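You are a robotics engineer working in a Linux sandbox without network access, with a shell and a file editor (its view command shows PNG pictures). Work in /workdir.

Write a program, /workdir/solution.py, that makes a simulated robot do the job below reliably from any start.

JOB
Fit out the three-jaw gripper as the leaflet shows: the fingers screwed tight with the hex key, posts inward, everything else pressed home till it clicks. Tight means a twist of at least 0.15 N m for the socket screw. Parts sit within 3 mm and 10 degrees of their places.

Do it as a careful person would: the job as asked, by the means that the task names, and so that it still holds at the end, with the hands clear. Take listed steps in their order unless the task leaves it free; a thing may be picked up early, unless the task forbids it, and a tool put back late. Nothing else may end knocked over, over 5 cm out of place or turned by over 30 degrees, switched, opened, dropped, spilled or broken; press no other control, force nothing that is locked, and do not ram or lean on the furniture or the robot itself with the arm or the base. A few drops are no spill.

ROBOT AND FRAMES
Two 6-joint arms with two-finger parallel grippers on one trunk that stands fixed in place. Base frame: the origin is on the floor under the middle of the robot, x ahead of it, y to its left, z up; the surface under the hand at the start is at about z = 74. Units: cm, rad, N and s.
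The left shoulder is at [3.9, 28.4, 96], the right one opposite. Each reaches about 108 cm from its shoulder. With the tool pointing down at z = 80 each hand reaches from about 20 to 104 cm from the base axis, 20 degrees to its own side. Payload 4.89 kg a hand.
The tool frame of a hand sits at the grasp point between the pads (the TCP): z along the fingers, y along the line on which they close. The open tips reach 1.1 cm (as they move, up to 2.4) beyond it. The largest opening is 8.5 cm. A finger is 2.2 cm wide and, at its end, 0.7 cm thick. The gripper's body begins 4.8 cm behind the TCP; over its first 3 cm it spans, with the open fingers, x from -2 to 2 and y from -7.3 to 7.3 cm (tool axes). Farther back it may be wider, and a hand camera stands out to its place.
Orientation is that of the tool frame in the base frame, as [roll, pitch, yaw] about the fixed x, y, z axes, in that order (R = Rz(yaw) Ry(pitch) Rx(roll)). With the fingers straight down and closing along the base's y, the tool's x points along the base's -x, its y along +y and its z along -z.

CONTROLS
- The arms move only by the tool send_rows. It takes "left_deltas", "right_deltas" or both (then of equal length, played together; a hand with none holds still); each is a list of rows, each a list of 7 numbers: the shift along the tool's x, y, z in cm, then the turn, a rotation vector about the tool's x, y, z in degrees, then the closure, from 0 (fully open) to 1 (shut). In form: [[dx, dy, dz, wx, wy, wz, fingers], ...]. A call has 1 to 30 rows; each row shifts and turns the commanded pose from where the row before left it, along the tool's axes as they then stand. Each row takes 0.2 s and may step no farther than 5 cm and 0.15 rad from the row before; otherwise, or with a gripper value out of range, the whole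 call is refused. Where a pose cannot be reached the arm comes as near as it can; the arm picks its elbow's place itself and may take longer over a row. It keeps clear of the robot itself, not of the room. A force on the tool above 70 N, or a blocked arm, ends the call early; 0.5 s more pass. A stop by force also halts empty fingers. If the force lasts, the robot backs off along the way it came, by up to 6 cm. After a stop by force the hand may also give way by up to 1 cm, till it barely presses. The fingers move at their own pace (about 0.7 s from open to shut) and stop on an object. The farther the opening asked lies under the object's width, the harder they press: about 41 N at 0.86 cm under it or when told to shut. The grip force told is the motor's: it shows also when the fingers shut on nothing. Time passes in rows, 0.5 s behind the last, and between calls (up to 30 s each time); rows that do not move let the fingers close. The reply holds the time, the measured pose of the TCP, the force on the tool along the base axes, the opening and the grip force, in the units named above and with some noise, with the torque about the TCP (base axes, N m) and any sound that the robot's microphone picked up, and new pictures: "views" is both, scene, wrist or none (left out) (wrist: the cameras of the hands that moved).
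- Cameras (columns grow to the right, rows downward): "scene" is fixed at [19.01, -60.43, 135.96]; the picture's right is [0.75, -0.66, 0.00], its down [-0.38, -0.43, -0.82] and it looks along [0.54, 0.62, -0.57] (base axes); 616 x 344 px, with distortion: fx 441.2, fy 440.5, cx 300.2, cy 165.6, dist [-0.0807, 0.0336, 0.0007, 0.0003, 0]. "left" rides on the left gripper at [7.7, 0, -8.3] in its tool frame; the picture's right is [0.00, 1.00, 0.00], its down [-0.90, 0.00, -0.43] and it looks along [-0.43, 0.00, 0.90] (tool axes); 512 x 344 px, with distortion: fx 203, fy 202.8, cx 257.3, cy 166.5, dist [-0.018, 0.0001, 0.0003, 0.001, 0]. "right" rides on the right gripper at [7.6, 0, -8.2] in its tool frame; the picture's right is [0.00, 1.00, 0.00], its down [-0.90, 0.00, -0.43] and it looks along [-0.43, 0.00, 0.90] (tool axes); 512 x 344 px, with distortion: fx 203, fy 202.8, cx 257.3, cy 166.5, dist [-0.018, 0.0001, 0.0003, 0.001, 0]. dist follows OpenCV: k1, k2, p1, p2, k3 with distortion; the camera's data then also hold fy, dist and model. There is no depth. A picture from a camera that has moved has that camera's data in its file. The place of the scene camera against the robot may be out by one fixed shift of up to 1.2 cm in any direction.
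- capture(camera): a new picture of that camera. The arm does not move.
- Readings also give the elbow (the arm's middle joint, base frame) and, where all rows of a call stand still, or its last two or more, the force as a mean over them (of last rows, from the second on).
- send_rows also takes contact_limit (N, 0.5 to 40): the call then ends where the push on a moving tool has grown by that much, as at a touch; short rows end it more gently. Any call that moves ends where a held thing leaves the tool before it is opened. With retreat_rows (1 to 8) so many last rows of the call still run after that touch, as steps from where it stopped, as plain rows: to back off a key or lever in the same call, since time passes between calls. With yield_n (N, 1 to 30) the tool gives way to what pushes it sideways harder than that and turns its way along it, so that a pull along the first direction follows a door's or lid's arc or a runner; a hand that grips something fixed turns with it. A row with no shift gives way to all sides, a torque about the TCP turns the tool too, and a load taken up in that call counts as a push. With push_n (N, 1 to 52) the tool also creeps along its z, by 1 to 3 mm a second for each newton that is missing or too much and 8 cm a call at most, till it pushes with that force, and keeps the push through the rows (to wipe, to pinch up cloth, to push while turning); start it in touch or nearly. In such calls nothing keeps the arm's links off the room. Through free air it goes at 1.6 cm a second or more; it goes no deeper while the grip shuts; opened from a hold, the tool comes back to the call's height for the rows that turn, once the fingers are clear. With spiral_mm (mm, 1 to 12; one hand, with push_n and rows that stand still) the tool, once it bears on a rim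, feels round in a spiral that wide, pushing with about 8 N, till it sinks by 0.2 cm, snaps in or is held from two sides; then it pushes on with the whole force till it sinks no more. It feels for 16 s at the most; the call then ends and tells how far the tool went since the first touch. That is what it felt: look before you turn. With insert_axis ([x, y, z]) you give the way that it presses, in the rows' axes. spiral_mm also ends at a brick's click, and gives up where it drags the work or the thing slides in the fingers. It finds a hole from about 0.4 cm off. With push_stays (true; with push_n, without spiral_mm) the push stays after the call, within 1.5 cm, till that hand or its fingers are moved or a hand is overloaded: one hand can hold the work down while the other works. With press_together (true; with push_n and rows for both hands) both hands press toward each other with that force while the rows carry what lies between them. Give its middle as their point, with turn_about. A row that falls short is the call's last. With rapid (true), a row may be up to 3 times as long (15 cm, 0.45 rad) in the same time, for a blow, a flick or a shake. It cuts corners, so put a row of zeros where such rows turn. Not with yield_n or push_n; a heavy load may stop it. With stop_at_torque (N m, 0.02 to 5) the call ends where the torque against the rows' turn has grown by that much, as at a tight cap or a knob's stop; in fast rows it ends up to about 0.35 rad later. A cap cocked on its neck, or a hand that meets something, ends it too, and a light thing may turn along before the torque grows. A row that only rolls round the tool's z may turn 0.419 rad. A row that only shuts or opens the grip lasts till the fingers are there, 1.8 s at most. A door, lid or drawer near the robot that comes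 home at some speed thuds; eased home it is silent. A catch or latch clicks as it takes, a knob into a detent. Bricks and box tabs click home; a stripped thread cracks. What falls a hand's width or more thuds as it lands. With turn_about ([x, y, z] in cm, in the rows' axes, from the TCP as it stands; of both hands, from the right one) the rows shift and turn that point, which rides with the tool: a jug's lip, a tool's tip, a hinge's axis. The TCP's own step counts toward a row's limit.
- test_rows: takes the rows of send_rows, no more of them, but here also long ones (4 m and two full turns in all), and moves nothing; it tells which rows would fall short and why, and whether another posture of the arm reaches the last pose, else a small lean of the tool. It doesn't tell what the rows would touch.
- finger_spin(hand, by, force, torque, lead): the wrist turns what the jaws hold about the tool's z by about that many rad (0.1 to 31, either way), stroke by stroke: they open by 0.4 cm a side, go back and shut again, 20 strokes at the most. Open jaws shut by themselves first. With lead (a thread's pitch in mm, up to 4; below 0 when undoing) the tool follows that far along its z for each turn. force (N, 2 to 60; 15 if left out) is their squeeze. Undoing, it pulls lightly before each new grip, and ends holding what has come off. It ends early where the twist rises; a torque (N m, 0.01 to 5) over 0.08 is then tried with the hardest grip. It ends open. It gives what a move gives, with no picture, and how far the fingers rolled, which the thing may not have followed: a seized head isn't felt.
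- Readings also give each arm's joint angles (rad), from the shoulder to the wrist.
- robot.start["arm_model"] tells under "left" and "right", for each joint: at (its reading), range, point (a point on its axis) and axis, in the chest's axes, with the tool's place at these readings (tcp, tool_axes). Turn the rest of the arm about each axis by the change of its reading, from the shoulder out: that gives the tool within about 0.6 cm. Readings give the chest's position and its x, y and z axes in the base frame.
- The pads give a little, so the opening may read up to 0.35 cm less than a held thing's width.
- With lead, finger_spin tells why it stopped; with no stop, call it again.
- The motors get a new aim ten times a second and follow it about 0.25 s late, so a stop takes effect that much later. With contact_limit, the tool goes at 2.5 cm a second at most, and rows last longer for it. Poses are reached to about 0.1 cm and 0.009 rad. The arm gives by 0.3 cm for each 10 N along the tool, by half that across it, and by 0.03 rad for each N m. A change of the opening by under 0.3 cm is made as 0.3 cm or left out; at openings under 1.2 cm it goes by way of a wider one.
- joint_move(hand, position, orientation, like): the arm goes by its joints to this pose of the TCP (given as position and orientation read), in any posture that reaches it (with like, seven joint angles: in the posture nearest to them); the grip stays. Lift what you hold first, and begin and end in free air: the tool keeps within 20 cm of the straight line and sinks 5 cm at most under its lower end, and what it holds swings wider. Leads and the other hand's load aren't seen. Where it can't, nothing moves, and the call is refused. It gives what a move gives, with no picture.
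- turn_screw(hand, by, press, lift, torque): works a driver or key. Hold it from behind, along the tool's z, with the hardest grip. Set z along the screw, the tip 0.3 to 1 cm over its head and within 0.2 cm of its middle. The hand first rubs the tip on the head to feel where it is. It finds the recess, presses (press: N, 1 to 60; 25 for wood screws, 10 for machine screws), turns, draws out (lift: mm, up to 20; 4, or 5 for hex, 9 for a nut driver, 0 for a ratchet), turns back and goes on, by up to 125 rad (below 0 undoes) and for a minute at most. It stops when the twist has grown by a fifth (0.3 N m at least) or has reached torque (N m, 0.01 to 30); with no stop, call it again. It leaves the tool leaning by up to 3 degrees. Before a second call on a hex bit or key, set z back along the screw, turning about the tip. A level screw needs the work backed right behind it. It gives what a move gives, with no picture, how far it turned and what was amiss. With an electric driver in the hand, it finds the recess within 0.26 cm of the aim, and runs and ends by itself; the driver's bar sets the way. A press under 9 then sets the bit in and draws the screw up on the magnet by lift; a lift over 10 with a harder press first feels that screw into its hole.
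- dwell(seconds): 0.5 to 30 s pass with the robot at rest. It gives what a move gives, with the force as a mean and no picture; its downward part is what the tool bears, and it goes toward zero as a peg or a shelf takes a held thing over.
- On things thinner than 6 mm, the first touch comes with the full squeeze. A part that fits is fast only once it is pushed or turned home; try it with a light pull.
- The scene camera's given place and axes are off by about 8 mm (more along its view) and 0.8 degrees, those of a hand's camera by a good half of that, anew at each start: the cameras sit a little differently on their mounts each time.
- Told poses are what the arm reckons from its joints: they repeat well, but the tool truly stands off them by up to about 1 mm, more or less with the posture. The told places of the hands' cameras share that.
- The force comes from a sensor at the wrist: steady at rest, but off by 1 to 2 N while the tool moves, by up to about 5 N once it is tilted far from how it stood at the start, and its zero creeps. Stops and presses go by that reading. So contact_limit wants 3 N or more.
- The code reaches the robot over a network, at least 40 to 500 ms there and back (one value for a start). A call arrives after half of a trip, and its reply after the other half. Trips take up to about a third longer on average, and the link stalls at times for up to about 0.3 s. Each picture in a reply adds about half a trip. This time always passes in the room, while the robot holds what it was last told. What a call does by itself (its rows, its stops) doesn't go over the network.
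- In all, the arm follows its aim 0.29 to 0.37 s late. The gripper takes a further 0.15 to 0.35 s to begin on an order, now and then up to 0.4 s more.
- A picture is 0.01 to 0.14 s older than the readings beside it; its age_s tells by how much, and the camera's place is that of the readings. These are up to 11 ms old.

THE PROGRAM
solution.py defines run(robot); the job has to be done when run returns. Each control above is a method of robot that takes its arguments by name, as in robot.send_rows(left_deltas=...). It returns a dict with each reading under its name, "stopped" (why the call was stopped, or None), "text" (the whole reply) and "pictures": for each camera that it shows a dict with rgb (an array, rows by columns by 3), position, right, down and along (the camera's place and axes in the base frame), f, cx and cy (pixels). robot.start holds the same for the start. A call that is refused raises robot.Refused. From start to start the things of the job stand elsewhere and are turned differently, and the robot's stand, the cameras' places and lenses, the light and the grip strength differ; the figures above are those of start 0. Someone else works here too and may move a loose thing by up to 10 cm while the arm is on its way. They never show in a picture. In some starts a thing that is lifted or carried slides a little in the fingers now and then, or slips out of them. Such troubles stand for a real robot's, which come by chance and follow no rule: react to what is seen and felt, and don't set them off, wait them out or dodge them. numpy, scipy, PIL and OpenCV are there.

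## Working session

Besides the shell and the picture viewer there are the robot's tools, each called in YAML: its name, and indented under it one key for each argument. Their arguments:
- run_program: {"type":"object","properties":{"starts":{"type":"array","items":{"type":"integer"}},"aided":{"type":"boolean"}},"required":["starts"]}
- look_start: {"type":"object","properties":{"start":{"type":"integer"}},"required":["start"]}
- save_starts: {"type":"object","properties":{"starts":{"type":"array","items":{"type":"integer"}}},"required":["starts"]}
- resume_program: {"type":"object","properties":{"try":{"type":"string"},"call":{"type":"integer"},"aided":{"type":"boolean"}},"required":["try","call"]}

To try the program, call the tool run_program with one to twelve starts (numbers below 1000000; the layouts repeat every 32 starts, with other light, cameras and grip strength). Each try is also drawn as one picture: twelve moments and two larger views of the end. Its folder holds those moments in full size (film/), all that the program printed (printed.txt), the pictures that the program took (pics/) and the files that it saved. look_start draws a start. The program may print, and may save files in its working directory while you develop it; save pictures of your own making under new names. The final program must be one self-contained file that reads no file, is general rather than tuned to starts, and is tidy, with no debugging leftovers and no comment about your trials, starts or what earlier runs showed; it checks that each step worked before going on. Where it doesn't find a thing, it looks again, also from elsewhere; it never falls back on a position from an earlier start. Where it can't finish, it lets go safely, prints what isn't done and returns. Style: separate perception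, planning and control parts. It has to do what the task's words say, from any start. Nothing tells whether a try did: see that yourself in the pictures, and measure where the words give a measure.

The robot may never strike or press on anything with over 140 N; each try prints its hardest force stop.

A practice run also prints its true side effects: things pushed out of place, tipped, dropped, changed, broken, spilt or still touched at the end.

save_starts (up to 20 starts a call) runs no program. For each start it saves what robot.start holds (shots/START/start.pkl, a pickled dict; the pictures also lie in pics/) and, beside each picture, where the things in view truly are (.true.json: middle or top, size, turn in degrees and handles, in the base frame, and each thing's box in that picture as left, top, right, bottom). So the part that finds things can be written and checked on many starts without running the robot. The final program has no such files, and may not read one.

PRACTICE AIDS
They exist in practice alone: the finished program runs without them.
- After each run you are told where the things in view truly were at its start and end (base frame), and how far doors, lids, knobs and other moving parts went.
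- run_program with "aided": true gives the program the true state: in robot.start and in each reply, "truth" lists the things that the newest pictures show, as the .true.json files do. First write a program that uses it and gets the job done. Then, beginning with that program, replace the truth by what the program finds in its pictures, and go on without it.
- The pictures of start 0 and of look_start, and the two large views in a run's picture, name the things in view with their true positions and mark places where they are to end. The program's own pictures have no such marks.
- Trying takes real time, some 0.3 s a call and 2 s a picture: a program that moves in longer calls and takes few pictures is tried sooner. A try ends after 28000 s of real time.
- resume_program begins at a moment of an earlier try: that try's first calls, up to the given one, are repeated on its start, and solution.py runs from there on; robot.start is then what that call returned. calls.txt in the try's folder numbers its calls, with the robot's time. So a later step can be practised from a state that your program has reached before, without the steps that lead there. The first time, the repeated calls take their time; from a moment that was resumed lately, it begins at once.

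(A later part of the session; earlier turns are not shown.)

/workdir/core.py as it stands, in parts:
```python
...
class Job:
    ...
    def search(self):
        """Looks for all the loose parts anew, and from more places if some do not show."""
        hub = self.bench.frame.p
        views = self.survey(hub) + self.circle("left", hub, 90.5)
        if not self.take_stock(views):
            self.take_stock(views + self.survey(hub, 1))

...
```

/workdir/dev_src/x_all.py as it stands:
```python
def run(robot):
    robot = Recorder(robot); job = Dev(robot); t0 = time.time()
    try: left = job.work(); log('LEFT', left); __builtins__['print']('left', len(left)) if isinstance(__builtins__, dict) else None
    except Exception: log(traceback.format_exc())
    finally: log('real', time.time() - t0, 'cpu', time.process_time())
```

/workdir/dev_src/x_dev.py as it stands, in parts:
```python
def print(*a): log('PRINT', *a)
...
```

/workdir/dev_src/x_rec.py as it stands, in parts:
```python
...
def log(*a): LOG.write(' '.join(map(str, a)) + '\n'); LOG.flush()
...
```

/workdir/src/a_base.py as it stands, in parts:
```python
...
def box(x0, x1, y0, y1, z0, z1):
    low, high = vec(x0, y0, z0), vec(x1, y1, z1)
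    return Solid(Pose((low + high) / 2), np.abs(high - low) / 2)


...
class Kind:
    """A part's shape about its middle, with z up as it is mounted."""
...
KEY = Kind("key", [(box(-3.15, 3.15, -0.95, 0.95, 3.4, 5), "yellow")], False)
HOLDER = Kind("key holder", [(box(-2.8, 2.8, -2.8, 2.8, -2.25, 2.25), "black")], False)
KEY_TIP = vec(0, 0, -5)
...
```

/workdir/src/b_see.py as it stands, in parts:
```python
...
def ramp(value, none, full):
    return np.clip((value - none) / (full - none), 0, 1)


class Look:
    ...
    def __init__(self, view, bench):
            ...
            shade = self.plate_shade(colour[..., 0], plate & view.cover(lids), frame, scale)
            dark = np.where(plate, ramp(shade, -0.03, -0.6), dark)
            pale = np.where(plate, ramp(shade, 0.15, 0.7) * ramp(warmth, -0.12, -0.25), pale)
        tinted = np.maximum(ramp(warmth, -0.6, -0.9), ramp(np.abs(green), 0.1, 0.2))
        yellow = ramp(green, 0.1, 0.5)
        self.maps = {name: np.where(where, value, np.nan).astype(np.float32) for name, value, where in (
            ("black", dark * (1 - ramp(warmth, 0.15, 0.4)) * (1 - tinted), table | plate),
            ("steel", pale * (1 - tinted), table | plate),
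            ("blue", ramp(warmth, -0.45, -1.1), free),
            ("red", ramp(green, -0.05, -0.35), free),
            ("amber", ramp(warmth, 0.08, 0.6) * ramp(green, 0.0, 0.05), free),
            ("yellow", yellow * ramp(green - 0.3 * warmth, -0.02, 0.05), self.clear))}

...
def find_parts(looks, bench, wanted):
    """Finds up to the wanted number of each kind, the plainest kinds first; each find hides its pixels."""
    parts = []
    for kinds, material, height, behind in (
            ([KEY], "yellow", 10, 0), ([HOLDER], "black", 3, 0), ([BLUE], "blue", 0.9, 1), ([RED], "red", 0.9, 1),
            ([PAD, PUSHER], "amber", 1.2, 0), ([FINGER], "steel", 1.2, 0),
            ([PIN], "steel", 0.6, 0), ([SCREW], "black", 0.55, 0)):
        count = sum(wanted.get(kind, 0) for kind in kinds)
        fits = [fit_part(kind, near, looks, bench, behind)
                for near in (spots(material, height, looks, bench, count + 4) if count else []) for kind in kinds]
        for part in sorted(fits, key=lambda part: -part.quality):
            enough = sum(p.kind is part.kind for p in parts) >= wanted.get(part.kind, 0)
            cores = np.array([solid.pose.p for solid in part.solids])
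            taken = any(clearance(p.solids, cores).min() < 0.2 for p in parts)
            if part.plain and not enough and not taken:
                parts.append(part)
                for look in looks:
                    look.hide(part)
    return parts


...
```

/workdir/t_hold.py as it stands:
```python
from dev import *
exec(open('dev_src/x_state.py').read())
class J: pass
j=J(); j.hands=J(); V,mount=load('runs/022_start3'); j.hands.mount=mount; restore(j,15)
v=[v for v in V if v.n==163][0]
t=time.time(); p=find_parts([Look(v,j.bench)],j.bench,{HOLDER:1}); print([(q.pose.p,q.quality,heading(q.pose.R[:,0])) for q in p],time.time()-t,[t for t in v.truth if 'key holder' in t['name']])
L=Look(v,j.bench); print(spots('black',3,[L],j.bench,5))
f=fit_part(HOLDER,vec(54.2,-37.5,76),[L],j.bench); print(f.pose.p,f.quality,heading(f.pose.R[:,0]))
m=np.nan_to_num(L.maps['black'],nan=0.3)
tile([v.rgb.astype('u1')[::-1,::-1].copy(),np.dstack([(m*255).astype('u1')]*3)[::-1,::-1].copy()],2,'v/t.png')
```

View /workdir/v/t.png

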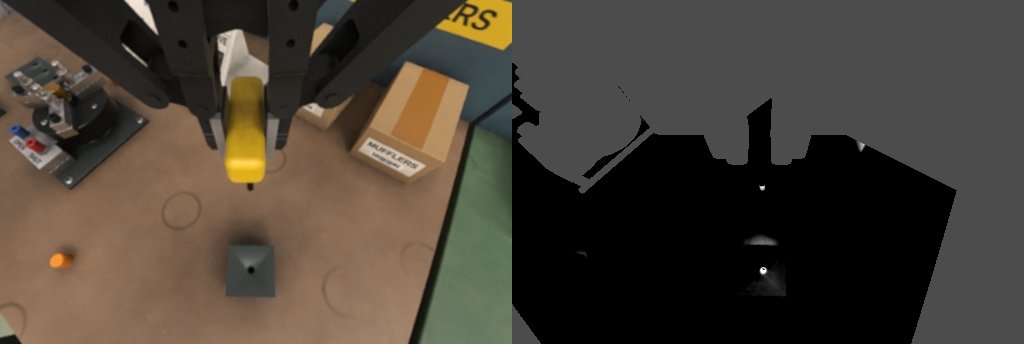

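```bash
cd /workdir && python3 - <<'EOF'
def sub(path, old, new, count=1):
    s=open(path).read(); assert old in s, (path, old); open(path,'w').write(s.replace(old,new,count))
sub('src/a_base.py','''HOLDER = Kind("key holder", [(box(-2.8, 2.8, -2.8, 2.8, -2.25, 2.25), "black")], False)''','''HOLDER = Kind("key holder", [(box(-2.8, 2.8, -2.8, 2.8, -2.25, 2.25), "grey")], False)''')
sub('src/b_see.py','''            ("blue", ramp(warmth, -0.45''','''            ("grey", ramp(warmth, -0.1, -0.35), table),
            ("blue", ramp(warmth, -0.45''')
sub('src/b_see.py','([HOLDER], "black", 3, 0)','([HOLDER], "grey", 4, 0)')
EOF
python3 build.py dev_src/x_rec.py dev_src/x_dev.py dev_src/x_all.py; sed -i "s/'black'/'grey'/g" t_hold.py; python3 t_hold.py
```

```text
[(array([ 54.31812686, -37.52032104,  76.25      ]), np.float64(0.6768668739896508), 34.00000000000001)] 0.8716492652893066 [{'name': 'key holder', 'centre': [54.2, -37.5, 76.2], 'size': [5.6, 5.6, 4.5], 'yaw': -56.0, 'tilt': 0, 'foot_top_z': [74.0, 78.5]}]
[array([ 54.07026661, -38.04914179,  77.        ]), array([ 55.41566566, -34.99830826,  77.        ]), array([ 57.79465251, -38.08524628,  77.        ]), array([ 51.16994581, -36.06915289,  77.        ])]
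[ 54.33 -37.53  76.25] 0.6738794354722885 123.75000000000001
```

run_program:
  starts: [0,2,4,6,7,8,9,12,16,18,19,20]
  aided: true

```text
start 0: the program ran to its end; ended at 590 s after 211 calls; force stops 0; side effects: none; picture: runs/023_start0/film.png
truly, at the start (base frame, cm): gripper finger middle [73.0, -39.4, 76.3], turned 14.0 degrees; gripper finger middle [73.0, -16.1, 76.3], turned -17.0 degrees; gripper finger middle [58.5, -26.1, 76.3], turned 130.0 degrees; brass pusher middle [66.4, -23.1, 75.2], turned -150.0 degrees; blue air coupling middle [84.1, 9.4, 74.8], turned -94.0 degrees; red air coupling middle [57.0, 10.0, 74.8], turned 86.0 degrees; dowel pin middle [64.7, 4.4, 75.3], turned -147.0 degrees; dowel pin middle [58.1, -2.7, 74.5], turned -54.0 degrees; dowel pin middle [83.5, 28.6, 74.5], turned -64.0 degrees; socket screw middle [78.3, 29.7, 74.5], turned 176.0 degrees; socket screw middle [82.6, 19.6, 74.5], turned 158.0 degrees; socket screw middle [56.8, -11.7, 74.5], turned -162.0 degrees; orange finger pad middle [69.7, 7.3, 74.9], turned 59.0 degrees; orange finger pad middle [68.6, -34.6, 74.9], turned 163.0 degrees; orange finger pad middle [81.2, -14.3, 74.9], turned -61.0 degrees; tee-handle hex key middle [75.4, -26.2, 79.5], turned -25.0 degrees
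truly, at the end (base frame, cm): gripper finger middle [73.0, -39.4, 76.3], turned 14.0 degrees; gripper finger middle [73.0, -16.1, 76.3], turned -17.0 degrees; gripper finger middle [58.5, -26.1, 76.3], turned 130.0 degrees; brass pusher middle [51.6, 4.2, 75.2], turned 36.0 degrees; blue air coupling middle [64.6, -0.6, 78.6], turned 58.0 degrees; red air coupling middle [64.6, -5.4, 78.6], turned 30.0 degrees; dowel pin middle [52.7, 18.0, 74.5], turned 165.0 degrees; dowel pin middle [58.2, -2.8, 74.5], turned -144.0 degrees; socket screw middle [82.6, 19.6, 74.5], turned 158.0 degrees; socket screw middle [56.8, -11.7, 74.5], turned -162.0 degrees; orange finger pad middle [69.7, 7.3, 74.9], turned 59.0 degrees; orange finger pad middle [68.6, -34.6, 74.9], turned 163.0 degrees; orange finger pad middle [81.2, -14.3, 74.9], turned -61.0 degrees; coupling holder middle [63.0, 20.8, 74.6], turned -90.0 degrees; screw holder middle [74.1, 18.5, 74.8], turned -89.0 degrees; key holder middle [75.5, -26.2, 76.2], turned -115.0 degrees
left 18

start 2: the program ran to its end; ended at 1308 s after 534 calls; force stops 0; side effects: none; picture: runs/023_start2/film.png
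truly, at the start (base frame, cm): gripper finger middle [54.8, -10.6, 76.3], turned 149.0 degrees; gripper finger middle [38.9, -12.5, 76.3], turned 111.0 degrees; gripper finger middle [57.7, -21.4, 76.3], turned 106.0 degrees; brass pusher middle [35.3, 7.7, 75.2], turned 40.0 degrees; blue air coupling middle [49.3, 34.5, 74.8], turned 79.0 degrees; red air coupling middle [25.9, 20.1, 74.8], turned 13.0 degrees; dowel pin middle [29.3, 11.1, 74.5], turned 2.0 degrees; dowel pin middle [57.1, 39.7, 74.5], turned 67.0 degrees; dowel pin middle [56.9, -2.3, 74.5], turned 24.0 degrees; socket screw middle [51.7, 11.0, 74.5], turned 91.0 degrees; socket screw middle [57.9, 21.0, 74.5], turned 37.0 degrees; socket screw middle [25.4, 4.1, 74.5], turned 156.0 degrees; orange finger pad middle [52.7, -24.4, 74.9], turned 167.0 degrees; orange finger pad middle [48.9, -23.7, 74.9], turned 5.0 degrees; orange finger pad middle [46.1, -17.1, 74.9], turned 174.0 degrees; tee-handle hex key middle [41.5, -35.3, 79.5], turned 3.0 degrees
truly, at the end (base frame, cm): gripper finger middle [52.0, 2.0, 83.7], turned 1.0 degrees; brass pusher middle [47.5, 2.0, 81.9], turned -134.0 degrees; blue air coupling middle [39.6, 4.4, 78.6], turned 75.0 degrees; socket screw middle [44.5, -3.3, 81.9], turned 132.0 degrees; tee-handle hex key middle [41.4, -35.3, 79.5], turned 3.0 degrees; key holder middle [41.5, -35.3, 76.2], turned -87.0 degrees; screw holder middle [49.0, 23.5, 74.8], turned -90.0 degrees; coupling holder middle [38.0, 25.8, 74.6], turned -90.0 degrees; stores carton middle [78.9, 32.8, 77.9], turned -87.0 degrees; stores carton middle [78.5, -46.3, 77.8], turned -91.0 degrees; stores carton middle [79.2, 49.0, 78.9], turned -88.0 degrees; stores carton middle [79.9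, -29.8, 78.4], turned -95.0 degrees; gripper leaflet middle [72.0, 2.1, 87.3], turned -94.0 degrees
left 0

start 4: the program ran to its end; ended at 1327 s after 571 calls; force stops 0; side effects: none; picture: runs/023_start4/film.png
truly, at the start (base frame, cm): gripper finger middle [57.8, -36.9, 76.3], turned -81.0 degrees; gripper finger middle [34.9, -18.4, 76.3], turned 176.0 degrees; gripper finger middle [34.7, -6.3, 76.3], turned -109.0 degrees; brass pusher middle [46.3, -15.3, 75.2], turned 106.0 degrees; blue air coupling middle [45.6, 34.2, 74.8], turned 76.0 degrees; red air coupling middle [38.1, 3.2, 74.8], turned -50.0 degrees; dowel pin middle [31.8, 29.3, 74.5], turned -73.0 degrees; dowel pin middle [46.5, 9.9, 74.5], turned 133.0 degrees; dowel pin middle [59.6, 3.4, 75.3], turned -90.0 degrees; socket screw middle [58.1, 33.0, 74.5], turned 89.0 degrees; socket screw middle [48.2, 28.6, 74.5], turned -9.0 degrees; socket screw middle [64.4, 24.0, 74.5], turned -107.0 degrees; orange finger pad middle [66.4, -31.1, 74.9], turned 175.0 degrees; orange finger pad middle [39.3, -4.0, 74.9], turned -123.0 degrees; orange finger pad middle [48.6, -32.4, 74.9], turned 152.0 degrees; tee-handle hex key middle [38.5, -28.9, 79.5], turned -28.0 degrees
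truly, at the end (base frame, cm): gripper finger middle [50.3, 0.8, 83.7], turned 119.0 degrees; gripper finger middle [50.2, -7.0, 83.7], turned -120.0 degrees; gripper finger middle [57.0, -3.1, 83.7], turned 0.0 degrees; brass pusher middle [52.5, -3.0, 81.9], turned -119.0 degrees; blue air coupling middle [44.6, -0.6, 78.6], turned 90.0 degrees; red air coupling middle [44.6, -5.4, 78.6], turned 123.0 degrees; dowel pin middle [57.0, -3.0, 81.4], turned -178.0 degrees; socket screw middle [58.6, -3.0, 81.9], turned 109.0 degrees; socket screw middle [49.5, 2.3, 81.9], turned 171.0 degrees; socket screw middle [49.5, -8.3, 81.9], turned 123.0 degrees; orange finger pad middle [55.4, -3.1, 85.6], turned 170.0 degrees; orange finger pad middle [51.0, -5.6, 85.6], turned -104.0 degrees; orange finger pad middle [51.1, -0.5, 85.6], turned 157.0 degrees; tee-handle hex key middle [38.4, -28.8, 79.5], turned -29.0 degrees; coupling holder middle [43.0, 20.8, 74.6], turned -90.0 degrees; screw holder middle [54.0, 18.5, 74.8], turned -90.0 degrees
left 0

start 6: the program ran to its end; ended at 524 s after 152 calls; force stops 1, the hardest at 70 N; side effects: none; picture: runs/023_start6/film.png
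truly, at the start (base frame, cm): gripper finger middle [41.5, -11.4, 76.3], turned -158.0 degrees; gripper finger middle [34.5, -0.5, 76.3], turned 87.0 degrees; gripper finger middle [58.6, -25.0, 76.3], turned 103.0 degrees; brass pusher middle [67.8, 36.0, 75.2], turned 33.0 degrees; blue air coupling middle [48.8, -13.3, 74.8], turned 171.0 degrees; red air coupling middle [64.5, 6.3, 74.8], turned 109.0 degrees; dowel pin middle [49.3, 37.5, 74.5], turned 165.0 degrees; dowel pin middle [38.7, 10.0, 74.5], turned -134.0 degrees; dowel pin middle [56.4, -12.5, 74.5], turned 168.0 degrees; socket screw middle [34.6, 18.1, 74.5], turned -166.0 degrees; socket screw middle [52.4, 9.9, 75.3], turned 177.0 degrees; socket screw middle [44.1, -4.5, 75.3], turned 141.0 degrees; orange finger pad middle [43.0, -25.2, 74.9], turned 179.0 degrees; orange finger pad middle [47.1, -24.7, 74.9], turned 65.0 degrees; orange finger pad middle [62.5, -13.1, 74.9], turned -35.0 degrees; screw holder middle [54.0, 23.5, 74.8], turned -90.0 degrees
truly, at the end (base frame, cm): gripper finger middle [41.5, -11.4, 76.3], turned -158.0 degrees; gripper finger middle [34.5, -0.5, 76.3], turned 87.0 degrees; gripper finger middle [58.6, -25.0, 76.3], turned 103.0 degrees; blue air coupling middle [44.6, 4.4, 78.6], turned -116.0 degrees; red air coupling middle [63.9, 5.9, 74.8], turned -165.0 degrees; dowel pin middle [38.7, 10.0, 74.5], turned -134.0 degrees; dowel pin middle [56.4, -12.5, 74.5], turned 168.0 degrees; socket screw middle [32.6, -14.9, 74.5], turned 51.0 degrees; orange finger pad middle [43.0, -25.2, 74.9], turned 179.0 degrees; orange finger pad middle [47.1, -24.7, 74.9], turned 65.0 degrees; orange finger pad middle [62.5, -13.1, 74.9], turned -35.0 degrees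; tee-handle hex key middle [36.3, -29.1, 79.5], turned 32.0 degrees; screw holder middle [54.0, 23.5, 74.8], turned -90.0 degrees; key holder middle [36.3, -29.1, 76.2], turned -58.0 degrees; stores carton middle [83.5, -46.3, 77.8], turned -91.0 degrees
left 19

start 7: the program ran to its end; ended at 1905 s after 735 calls; force stops 0; side effects: none; picture: runs/023_start7/film.png
truly, at the start (base frame, cm): gripper finger middle [27.3, 1.3, 76.3], turned -83.0 degrees; gripper finger middle [45.3, -15.1, 76.3], turned -65.0 degrees; gripper finger middle [50.6, -23.1, 76.3], turned -170.0 degrees; brass pusher middle [28.6, 25.3, 75.2], turned -44.0 degrees; blue air coupling middle [55.5, 35.9, 74.8], turned 146.0 degrees; red air coupling middle [33.1, 32.3, 74.8], turned -66.0 degrees; dowel pin middle [45.2, 10.5, 75.1], turned 109.0 degrees; dowel pin middle [49.2, -10.1, 74.5], turned -7.0 degrees; dowel pin middle [48.3, 34.1, 74.5], turned 45.0 degrees; socket screw middle [30.8, -4.2, 74.5], turned -150.0 degrees; socket screw middle [62.0, 29.1, 74.5], turned -36.0 degrees; socket screw middle [59.7, -14.0, 74.5], turned -14.0 degrees; orange finger pad middle [41.6, -25.5, 74.9], turned -129.0 degrees; orange finger pad middle [33.2, -9.1, 74.9], turned 38.0 degrees; orange finger pad middle [28.3, -12.3, 74.9], turned -132.0 degrees; screw holder middle [49.0, 23.5, 74.8], turned -90.0 degrees
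truly, at the end (base frame, cm): gripper finger middle [45.3, 5.9, 83.7], turned 120.0 degrees; gripper finger middle [45.2, -2.0, 83.7], turned -120.0 degrees; gripper finger middle [52.0, 2.0, 83.7], turned 0.0 degrees; brass pusher middle [47.5, 2.0, 81.9], turned 103.0 degrees; blue air coupling middle [39.6, 4.4, 78.6], turned -39.0 degrees; red air coupling middle [39.6, -0.4, 78.6], turned 106.0 degrees; dowel pin middle [45.2, -1.9, 81.4], turned -18.0 degrees; dowel pin middle [45.3, 5.9, 81.3], turned -116.0 degrees; dowel pin middle [52.0, 2.0, 81.3], turned 117.0 degrees; socket screw middle [44.5, -3.3, 81.9], turned 2.0 degrees; socket screw middle [44.5, 7.3, 81.9], turned 169.0 degrees; socket screw middle [53.6, 2.0, 81.9], turned 38.0 degrees; orange finger pad middle [50.4, 2.0, 85.6], turned -141.0 degrees; orange finger pad middle [46.1, 4.5, 85.6], turned 45.0 degrees; orange finger pad middle [46.0, -0.6, 85.6], turned -128.0 degrees; screw holder middle [49.0, 23.5, 74.8], turned -90.0 degrees
left 0

start 8: the program ran to its end; ended at 1842 s after 674 calls; force stops 0; side effects: none; picture: runs/023_start8/film.png
truly, at the start (base frame, cm): gripper finger middle [53.6, -16.6, 76.3], turned -138.0 degrees; gripper finger middle [40.5, -35.4, 76.3], turned 15.0 degrees; gripper finger middle [44.5, -17.6, 76.3], turned 14.0 degrees; brass pusher middle [37.3, 27.4, 75.2], turned 175.0 degrees; blue air coupling middle [56.3, 32.4, 74.8], turned -98.0 degrees; red air coupling middle [42.3, -8.5, 74.8], turned -178.0 degrees; dowel pin middle [72.6, 25.6, 74.5], turned -150.0 degrees; dowel pin middle [61.7, -12.0, 74.9], turned -100.0 degrees; dowel pin middle [45.3, 4.1, 74.5], turned 176.0 degrees; socket screw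 middle [36.4, 7.2, 74.5], turned -138.0 degrees; socket screw middle [43.4, 15.0, 74.5], turned 51.0 degrees; socket screw middle [41.4, 3.9, 74.5], turned 108.0 degrees; orange finger pad middle [47.9, -24.7, 74.9], turned -142.0 degrees; orange finger pad middle [38.0, -4.9, 74.9], turned -101.0 degrees; orange finger pad middle [70.0, -28.2, 74.9], turned -47.0 degrees; tee-handle hex key middle [55.6, -25.1, 79.5], turned -2.0 degrees
truly, at the end (base frame, cm): gripper finger middle [55.3, 0.9, 83.7], turned 120.0 degrees; gripper finger middle [55.2, -6.9, 83.7], turned -120.0 degrees; gripper finger middle [62.0, -3.0, 83.7], turned -2.0 degrees; brass pusher middle [57.5, -3.0, 81.9], turned 113.0 degrees; blue air coupling middle [49.6, -0.6, 78.6], turned 78.0 degrees; red air coupling middle [49.6, -5.4, 78.6], turned -72.0 degrees; dowel pin middle [62.0, -3.0, 81.4], turned -129.0 degrees; dowel pin middle [55.3, 0.9, 81.3], turned 20.0 degrees; dowel pin middle [55.3, -6.9, 81.3], turned -136.0 degrees; socket screw middle [63.6, -3.0, 81.9], turned 65.0 degrees; socket screw middle [54.5, -8.3, 81.9], turned 125.0 degrees; socket screw middle [54.5, 2.3, 81.9], turned -176.0 degrees; orange finger pad middle [60.4, -2.9, 85.6], turned -132.0 degrees; orange finger pad middle [56.1, -0.5, 85.6], turned -96.0 degrees; orange finger pad middle [56.0, -5.5, 85.6], turned -47.0 degrees; tee-handle hex key middle [55.7, -25.2, 79.5], turned 0.0 degrees
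left 0

start 9: the program ran to its end; ended at 616 s after 206 calls; force stops 0; side effects: none; picture: runs/023_start9/film.png
truly, at the start (base frame, cm): gripper finger middle [46.8, -29.1, 76.3], turned -93.0 degrees; gripper finger middle [56.6, -38.2, 76.3], turned 24.0 degrees; gripper finger middle [43.6, -22.0, 76.3], turned 160.0 degrees; brass pusher middle [32.6, -13.8, 75.2], turned 133.0 degrees; blue air coupling middle [39.8, -15.0, 74.8], turned 33.0 degrees; red air coupling middle [56.0, 15.9, 74.8], turned -97.0 degrees; dowel pin middle [30.4, 10.8, 74.5], turned 92.0 degrees; dowel pin middle [57.5, 32.9, 74.5], turned -9.0 degrees; dowel pin middle [48.7, -14.1, 74.5], turned 94.0 degrees; socket screw middle [62.1, 27.1, 74.5], turned 123.0 degrees; socket screw middle [53.7, -16.5, 74.5], turned 110.0 degrees; socket screw middle [38.6, -9.8, 75.3], turned 59.0 degrees; orange finger pad middle [31.1, -19.0, 74.9], turned 161.0 degrees; orange finger pad middle [57.2, -10.6, 74.9], turned -104.0 degrees; orange finger pad middle [46.8, -15.8, 74.9], turned 13.0 degrees; tee-handle hex key middle [38.5, -37.7, 79.5], turned -4.0 degrees
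truly, at the end (base frame, cm): gripper finger middle [46.8, -29.1, 76.3], turned -93.0 degrees; gripper finger middle [56.6, -38.2, 76.3], turned 24.0 degrees; gripper finger middle [43.6, -22.0, 76.3], turned 160.0 degrees; brass pusher middle [31.7, -15.4, 75.7], turned 19.0 degrees; blue air coupling middle [39.6, -0.6, 78.6], turned -117.0 degrees; red air coupling middle [39.6, -5.4, 78.6], turned 119.0 degrees; dowel pin middle [30.4, 10.8, 74.5], turned 92.0 degrees; dowel pin middle [57.5, 32.9, 74.5], turned -9.0 degrees; dowel pin middle [48.7, -14.1, 74.5], turned 94.0 degrees; socket screw middle [62.1, 27.1, 74.5], turned 123.0 degrees; socket screw middle [53.7, -16.5, 74.5], turned 110.0 degrees; socket screw middle [38.6, -9.8, 75.3], turned 59.0 degrees; orange finger pad middle [31.1, -19.0, 74.9], turned 161.0 degrees; orange finger pad middle [57.2, -10.6, 74.9], turned -104.0 degrees; orange finger pad middle [46.8, -15.8, 74.9], turned 13.0 degrees; tee-handle hex key middle [38.5, -37.7, 79.5], turned -4.0 degrees
left 18

start 12: the program ran to its end; ended at 1362 s after 573 calls; force stops 0; side effects: none; picture: runs/023_start12/film.png
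truly, at the start (base frame, cm): gripper finger middle [49.7, -18.4, 76.3], turned 162.0 degrees; gripper finger middle [43.4, -1.5, 76.3], turned -55.0 degrees; gripper finger middle [45.8, -26.3, 76.3], turned 133.0 degrees; brass pusher middle [47.6, -7.5, 75.2], turned 165.0 degrees; blue air coupling middle [52.0, 9.3, 74.8], turned -14.0 degrees; red air coupling middle [61.0, 7.2, 74.8], turned -157.0 degrees; dowel pin middle [71.6, 20.2, 74.5], turned -177.0 degrees; dowel pin middle [67.4, -16.7, 74.5], turned -170.0 degrees; dowel pin middle [73.0, 2.9, 74.5], turned 80.0 degrees; socket screw middle [60.7, 35.8, 74.5], turned 108.0 degrees; socket screw middle [72.8, -8.2, 74.5], turned 124.0 degrees; socket screw middle [69.2, -6.1, 75.3], turned 100.0 degrees; orange finger pad middle [52.9, -30.0, 74.9], turned 80.0 degrees; orange finger pad middle [67.6, 8.6, 74.9], turned 3.0 degrees; orange finger pad middle [52.7, -36.2, 74.9], turned 0.0 degrees; tee-handle hex key middle [65.2, -38.9, 79.5], turned -32.0 degrees
truly, at the end (base frame, cm): gripper finger middle [60.2, -7.0, 83.7], turned -120.0 degrees; gripper finger middle [67.0, -3.0, 83.7], turned 0.0 degrees; gripper finger middle [60.2, 0.8, 83.7], turned 120.0 degrees; brass pusher middle [62.5, -3.0, 81.9], turned 97.0 degrees; blue air coupling middle [54.6, -0.6, 78.6], turned 75.0 degrees; red air coupling middle [54.6, -5.4, 78.6], turned 121.0 degrees; dowel pin middle [60.3, 0.9, 81.4], turned 53.0 degrees; dowel pin middle [60.2, -6.9, 81.4], turned -62.0 degrees; socket screw middle [59.5, -8.3, 81.9], turned 137.0 degrees; socket screw middle [59.5, 2.3, 81.9], turned -149.0 degrees; socket screw middle [68.6, -3.0, 81.9], turned -161.0 degrees; orange finger pad middle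 [61.0, -5.6, 85.6], turned 115.0 degrees; orange finger pad middle [65.4, -3.0, 85.6], turned 31.0 degrees; orange finger pad middle [61.0, -0.5, 85.6], turned 37.0 degrees; tee-handle hex key middle [65.2, -38.8, 79.5], turned -32.0 degrees; coupling holder middle [53.0, 20.8, 74.6], turned -90.0 degrees
left 0

start 16: the program ran to its end; ended at 1507 s after 579 calls; force stops 0; side effects: none; picture: runs/023_start16/film.png
truly, at the start (base frame, cm): gripper finger middle [32.1, -27.0, 76.3], turned 100.0 degrees; gripper finger middle [47.4, -14.7, 76.3], turned -87.0 degrees; gripper finger middle [54.2, -17.2, 76.3], turned -39.0 degrees; brass pusher middle [44.1, 17.9, 75.2], turned 142.0 degrees; blue air coupling middle [30.2, 2.3, 74.8], turned -85.0 degrees; red air coupling middle [46.6, 27.8, 74.8], turned 61.0 degrees; dowel pin middle [36.6, 27.9, 74.5], turned 51.0 degrees; dowel pin middle [37.0, 20.8, 74.5], turned 138.0 degrees; dowel pin middle [34.1, 15.0, 74.5], turned -13.0 degrees; socket screw middle [59.8, 37.1, 74.5], turned 142.0 degrees; socket screw middle [53.8, -11.3, 74.5], turned 6.0 degrees; socket screw middle [60.2, -0.5, 75.0], turned -37.0 degrees; orange finger pad middle [36.7, -5.3, 74.9], turned -61.0 degrees; orange finger pad middle [41.4, -12.6, 74.9], turned 137.0 degrees; orange finger pad middle [38.1, -26.1, 74.9], turned -120.0 degrees; tee-handle hex key middle [51.0, -30.9, 79.5], turned 26.0 degrees
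truly, at the end (base frame, cm): gripper finger middle [57.0, 2.0, 83.7], turned 0.0 degrees; gripper finger middle [50.3, -1.9, 83.7], turned -120.0 degrees; gripper finger middle [50.3, 5.9, 83.7], turned 120.0 degrees; brass pusher middle [52.5, 2.0, 81.9], turned 103.0 degrees; blue air coupling middle [44.6, 4.4, 78.6], turned 94.0 degrees; red air coupling middle [44.6, -0.4, 78.6], turned 133.0 degrees; dowel pin middle [57.0, 2.0, 81.3], turned 114.0 degrees; dowel pin middle [50.2, 5.9, 81.3], turned 136.0 degrees; socket screw middle [49.5, 7.3, 81.9], turned 76.0 degrees; socket screw middle [49.4, -3.3, 82.7], turned -7.0 degrees; socket screw middle [58.6, 2.0, 81.9], turned -116.0 degrees; orange finger pad middle [36.7, -5.3, 74.9], turned -61.0 degrees; orange finger pad middle [40.8, -12.8, 74.9], turned 141.0 degrees; orange finger pad middle [38.1, -26.1, 74.9], turned -120.0 degrees; coupling holder middle [42.7, 25.8, 74.6], turned -88.0 degrees; screw holder middle [54.0, 23.5, 74.8], turned -90.0 degrees
left 7

start 18: the program ran to its end; ended at 1376 s after 554 calls; force stops 0; side effects: none; picture: runs/023_start18/film.png
truly, at the start (base frame, cm): gripper finger middle [79.9, -0.9, 76.3], turned 24.0 degrees; gripper finger middle [84.8, -18.2, 76.3], turned -47.0 degrees; gripper finger middle [72.2, -2.1, 76.3], turned 161.0 degrees; brass pusher middle [86.9, 11.2, 75.2], turned -32.0 degrees; blue air coupling middle [90.6, 38.9, 74.8], turned -152.0 degrees; red air coupling middle [68.4, 50.2, 74.8], turned 49.0 degrees; dowel pin middle [61.5, 3.0, 74.5], turned 68.0 degrees; dowel pin middle [86.0, 24.2, 74.5], turned 98.0 degrees; dowel pin middle [70.8, 23.0, 74.5], turned -54.0 degrees; socket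 screw middle [84.7, 18.0, 75.1], turned 77.0 degrees; socket screw middle [88.7, 17.4, 74.5], turned 158.0 degrees; socket screw middle [57.5, 28.4, 74.5], turned -154.0 degrees; orange finger pad middle [57.7, -15.2, 74.9], turned 108.0 degrees; orange finger pad middle [63.6, 9.1, 74.9], turned -180.0 degrees; orange finger pad middle [71.9, -9.8, 74.9], turned -28.0 degrees; tee-handle hex key middle [62.6, -22.2, 79.5], turned -4.0 degrees
truly, at the end (base frame, cm): gripper finger middle [82.0, 12.0, 83.7], turned 0.0 degrees; gripper finger middle [75.3, 8.1, 83.7], turned -120.0 degrees; gripper finger middle [75.3, 15.9, 83.7], turned 120.0 degrees; brass pusher middle [77.5, 12.0, 81.9], turned -94.0 degrees; blue air coupling middle [69.6, 14.4, 78.6], turned 75.0 degrees; red air coupling middle [69.6, 9.6, 78.6], turned 122.0 degrees; dowel pin middle [75.3, 15.9, 81.3], turned -138.0 degrees; dowel pin middle [75.3, 8.1, 81.3], turned -16.0 degrees; socket screw middle [74.5, 17.3, 81.9], turned -132.0 degrees; socket screw middle [74.5, 6.7, 81.9], turned 124.0 degrees; orange finger pad middle [76.1, 9.5, 85.6], turned 167.0 degrees; orange finger pad middle [76.1, 14.5, 85.6], turned -178.0 degrees; orange finger pad middle [80.4, 12.0, 85.6], turned -6.0 degrees; coupling holder middle [68.0, 35.8, 74.6], turned -90.0 degrees; tee-handle hex key middle [62.5, -22.2, 79.5], turned -4.0 degrees; key holder middle [62.6, -22.2, 76.2], turned -94.0 degrees
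left 0

start 19: the program ran to its end; ended at 1479 s after 549 calls; force stops 0; side effects: none; picture: runs/023_start19/film.png
truly, at the start (base frame, cm): gripper finger middle [34.1, -21.2, 76.3], turned 41.0 degrees; gripper finger middle [56.9, -18.4, 76.3], turned 82.0 degrees; gripper finger middle [50.9, -31.3, 76.3], turned -64.0 degrees; brass pusher middle [38.7, -11.5, 75.2], turned 94.0 degrees; blue air coupling middle [37.8, 11.5, 74.8], turned 13.0 degrees; red air coupling middle [54.5, 5.8, 75.1], turned 137.0 degrees; dowel pin middle [33.4, 24.7, 74.5], turned 61.0 degrees; dowel pin middle [38.7, 5.6, 74.5], turned -19.0 degrees; dowel pin middle [48.3, 17.4, 74.5], turned 135.0 degrees; socket screw middle [49.9, 29.8, 74.5], turned 74.0 degrees; socket screw middle [46.1, 8.5, 74.5], turned -162.0 degrees; socket screw middle [64.0, 25.5, 74.5], turned -74.0 degrees; orange finger pad middle [30.2, -9.7, 74.9], turned 83.0 degrees; orange finger pad middle [60.6, 5.4, 74.9], turned -73.0 degrees; orange finger pad middle [45.9, -17.3, 74.9], turned 152.0 degrees; tee-handle hex key middle [43.0, -26.6, 79.5], turned 34.0 degrees
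truly, at the end (base frame, cm): gripper finger middle [50.2, 0.9, 83.7], turned 119.0 degrees; gripper finger middle [57.0, -3.0, 83.7], turned 0.0 degrees; gripper finger middle [50.2, -6.9, 83.7], turned -121.0 degrees; brass pusher middle [52.5, -3.0, 81.9], turned -129.0 degrees; blue air coupling middle [44.6, -0.6, 78.6], turned 77.0 degrees; red air coupling middle [44.6, -5.4, 78.6], turned 115.0 degrees; dowel pin middle [50.2, 0.9, 81.4], turned 120.0 degrees; dowel pin middle [50.2, -6.9, 81.3], turned 177.0 degrees; socket screw middle [58.6, -3.0, 81.9], turned 104.0 degrees; socket screw middle [49.5, -8.3, 81.9], turned 139.0 degrees; socket screw middle [49.5, 2.3, 81.9], turned 167.0 degrees; orange finger pad middle [51.1, -5.6, 85.6], turned 76.0 degrees; orange finger pad middle [51.0, -0.5, 85.6], turned 33.0 degrees; orange finger pad middle [55.4, -3.0, 85.6], turned 141.0 degrees; tee-handle hex key middle [43.0, -26.7, 79.5], turned 35.0 degrees; coupling holder middle [43.0, 20.8, 74.6], turned -90.0 degrees
left 0

start 20: the program ran to its end; ended at 1424 s after 542 calls; force stops 0; side effects: none; picture: runs/023_start20/film.png
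truly, at the start (base frame, cm): gripper finger middle [37.1, -1.4, 76.3], turned -101.0 degrees; gripper finger middle [54.0, -25.7, 76.3], turned 171.0 degrees; gripper finger middle [60.8, -10.8, 76.3], turned 103.0 degrees; brass pusher middle [45.5, -13.1, 75.2], turned 14.0 degrees; blue air coupling middle [45.5, 17.9, 74.8], turned -170.0 degrees; red air coupling middle [58.4, 34.1, 74.8], turned 95.0 degrees; dowel pin middle [53.8, -6.6, 75.0], turned -127.0 degrees; dowel pin middle [52.4, 34.4, 74.5], turned -118.0 degrees; dowel pin middle [32.1, 15.8, 74.5], turned 51.0 degrees; socket screw middle [37.2, 30.3, 74.5], turned -96.0 degrees; socket screw middle [35.7, 11.0, 74.5], turned 64.0 degrees; socket screw middle [61.9, -0.4, 74.5], turned -1.0 degrees; orange finger pad middle [46.4, -20.3, 74.9], turned 58.0 degrees; orange finger pad middle [40.8, -11.9, 74.9], turned 148.0 degrees; orange finger pad middle [35.6, -12.1, 74.9], turned 163.0 degrees; screw holder middle [54.0, 23.5, 74.8], turned -90.0 degrees
truly, at the end (base frame, cm): gripper finger middle [50.3, 5.8, 83.7], turned 119.0 degrees; gripper finger middle [50.3, -1.9, 83.7], turned -118.0 degrees; gripper finger middle [57.0, 2.0, 83.7], turned 0.0 degrees; brass pusher middle [52.5, 2.0, 81.9], turned -120.0 degrees; blue air coupling middle [44.6, 4.4, 78.6], turned 81.0 degrees; red air coupling middle [44.6, -0.4, 78.6], turned 126.0 degrees; socket screw middle [49.5, -3.3, 81.9], turned 92.0 degrees; socket screw middle [49.5, 7.3, 81.9], turned -171.0 degrees; socket screw middle [58.6, 2.0, 81.9], turned 138.0 degrees; orange finger pad middle [55.4, 2.0, 85.6], turned 72.0 degrees; orange finger pad middle [51.0, 4.4, 85.6], turned 157.0 degrees; orange finger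 pad middle [51.0, -0.5, 85.6], turned 156.0 degrees; tee-handle hex key middle [50.4, -38.1, 79.5], turned -26.0 degrees; key holder middle [50.5, -38.2, 76.2], turned -116.0 degrees; coupling holder middle [43.0, 25.8, 74.6], turned -90.0 degrees; screw holder middle [54.0, 23.5, 74.8], turned -90.0 degrees
left 0
```

```bash
cd /workdir; cat > summ.py <<'EOF'
import sys,re,glob
# summ.py run-prefix : troubles per start
for d in sorted(glob.glob(f'runs/{sys.argv[1]}_*'),key=lambda d:int(d.split('start')[1])):
    L=open(d+'/log.txt').read().split('\n'); out=[]; step=''; n=''; pins=0
    for l in L:
        if l.startswith('#'): n=l.split()[0]
        elif l.startswith('====='):
            if 'recover' not in l: step=l[6:]
        elif l.startswith('PRINT') or 'Traceback' in l or 'Error' in l: out.append(f'{n} [{step}] {l[6:120]}')
        elif l.startswith('STOCK False'): out.append(f'{n} stock short')
        elif '>>' in l and re.search(r'thud|crack|leaves|left the|slid|70 N|above|blocked|knock',l): out.append(f'{n} [{step}] {l.strip()[:150]}')
    print('==',d,[l for l in L if l.startswith('real')])
    for o in out: print('   ',o)
EOF
python3 summ.py 023
```

```text
== runs/023_start0 ['real 724.9716627597809 cpu 65.299224751']
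    #57 [red coupling] >> stopped in row 4 (left hand): the held thing left the tool; the commanded pose is now the measured one
    #57 [red coupling] Trouble: a move was stopped (stopped in row 4 (left hand): the held thing left the tool; the commanded pose is now
    #100 [pusher] >> heard: thud / stopped in row 5 (right hand): the held thing left the tool; the commanded pose is now the measured one
    #100 [pusher] Trouble: a move was stopped (stopped in row 5 (right hand): the held thing left the tool; the commanded pose is no
    #128 [pusher] >> heard: thud / stopped in row 5 (left hand): the held thing left the tool; the commanded pose is now the measured one
    #128 [pusher] Trouble: a move was stopped (stopped in row 5 (left hand): the held thing left the tool; the commanded pose is now
    #143 [pusher] >> stopped in row 4 (left hand): the held thing left the tool; the commanded pose is now the measured one
    #143 [pusher] Trouble: a move was stopped (stopped in row 4 (left hand): the held thing left the tool; the commanded pose is now
    #160 [pusher] Trouble: the fingers did not close on the pusher
    #177 [pusher] >> heard: thud / stopped in row 10 (left hand): the held thing left the tool; the commanded pose is now the measured one
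    #177 [pusher] Trouble: a move was stopped (stopped in row 10 (left hand): the held thing left the tool; the commanded pose is no
    #204 [pusher] Trouble: the pusher did not go in
== runs/023_start2 ['real 1806.123779296875 cpu 34.365110515']
    #32 [] Trouble: the fingers did not close on the pin
== runs/023_start4 ['real 1843.1570360660553 cpu 20.712016318']
== runs/023_start6 ['real 603.6397914886475 cpu 69.499462529']
    #68 [red coupling] >> stopped in row 2 (left hand): the held thing left the tool; the commanded pose is now the measured one
    #68 [red coupling] Trouble: a move was stopped (stopped in row 2 (left hand): the held thing left the tool; the commanded pose is now
    #84 [red coupling] Trouble: the fingers did not close on the red coupling
    #100 [red coupling] Trouble: the fingers did not close on the red coupling
    #114 [red coupling] >> stopped in row 1 (left hand): the held thing left the tool; the commanded pose is now the measured one
    #117 [red coupling] Trouble: the fingers did not close on the red coupling
    #131 [red coupling] >> stopped in row 1 (left hand): the force on the tool passed its limit at 70 N (the readings are from after the stop); the commanded pose is now the 
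    #134 [red coupling] Trouble: the fingers did not close on the red coupling
    #150 [red coupling] Trouble: the fingers did not close on the red coupling
== runs/023_start7 ['real 2790.4108986854553 cpu 54.859274139']
    #28 [blue coupling] >> stopped in row 4 (right hand): the held thing left the tool; the commanded pose is now the measured one
    #28 [blue coupling] Trouble: a move was stopped (stopped in row 4 (right hand): the held thing left the tool; the commanded pose is no
    #295 [screw] >> heard: thud / stopped in row 24 (right hand): the held thing left the tool; the commanded pose is now the measured one
    #295 [screw] Trouble: a move was stopped (stopped in row 24 (right hand): the held thing left the tool; the commanded pose is n
    #312 [screw] >> stopped in row 4 (right hand): the held thing left the tool; the commanded pose is now the measured one
    #312 [screw] Trouble: a move was stopped (stopped in row 4 (right hand): the held thing left the tool; the commanded pose is no
    #376 [screw] >> heard: thud / stopped in row 13 (right hand): the held thing left the tool; the commanded pose is now the measured one
    #376 [screw] Trouble: a move was stopped (stopped in row 13 (right hand): the held thing left the tool; the commanded pose is n
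    #458 [tighten] Trouble: the screw binds before it is home
    #467 [key back] Trouble: the key did not go into its holder
    #550 [tighten] Trouble: the screw binds before it is home
    #636 [tighten] Trouble: the screw binds before it is home
== runs/023_start8 ['real 2449.640477180481 cpu 41.649963576']
    #261 [pin] Trouble: the fingers did not close on the pin
    #306 [finger] >> heard: thud / stopped in row 7 (right hand): the held thing left the tool; the commanded pose is now the measured one
    #306 [finger] Trouble: a move was stopped (stopped in row 7 (right hand): the held thing left the tool; the commanded pose is no
    #482 [tighten] Trouble: the screw binds before it is home
== runs/023_start9 ['real 758.2219896316528 cpu 81.10667451']
    #15 [] Trouble: the screw is not where it was seen
    #27 [] Trouble: the screw is not where it was seen
    #39 [] Trouble: the screw is not where it was seen
    #116 [pusher] >> heard: thud / stopped in row 7 (right hand): the held thing left the tool; the commanded pose is now the measured one
    #116 [pusher] Trouble: a move was stopped (stopped in row 7 (right hand): the held thing left the tool; the commanded pose is no
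    #134 [pusher] Trouble: the fingers did not close on the pusher
    #152 [pusher] Trouble: the fingers did not close on the pusher
    #170 [pusher] Trouble: the fingers did not close on the pusher
    #187 [pusher] Trouble: the fingers did not close on the pusher
    #204 [pusher] Trouble: the fingers did not close on the pusher
== runs/023_start12 ['real 1789.7746601104736 cpu 27.141676605']
== runs/023_start16 ['real 2014.8798372745514 cpu 59.858921815']
    #305 [screw] >> stopped in row 4 (right hand): the held thing left the tool; the commanded pose is now the measured one
    #305 [screw] Trouble: a move was stopped (stopped in row 4 (right hand): the held thing left the tool; the commanded pose is no
    #322 [screw] Trouble: the screw slipped from the fingers
    #323 [screw] >> stopped in row 1 (left hand): the held thing left the tool; the commanded pose is now the measured one
    #441 [tighten] Trouble: the screw binds before it is home
    #523 [tighten] Trouble: the screw binds before it is home
    #531 [key back] Trouble: the key did not go into its holder
    #539 [key back] Trouble: the key did not go into its holder
    #544 [key back] >> heard: thud, thud / stopped in row 9 (right hand): the held thing left the tool; the commanded pose is now the measured one
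    #544 [key back] Trouble: a move was stopped (stopped in row 9 (right hand): the held thing left the tool; the commanded pose is no
    #554 stock short
    #559 stock short
    #559 [tighten] Trouble: the key cannot be taken
    #570 stock short
    #575 stock short
    #575 [tighten] Trouble: the key cannot be taken
== runs/023_start18 ['real 1798.4557144641876 cpu 26.723000221']
== runs/023_start19 ['real 2015.7402698993683 cpu 24.610026148']
== runs/023_start20 ['real 1859.4590482711792 cpu 29.194057102']
    #56 [red coupling] Trouble: the fingers did not close on the red coupling
```

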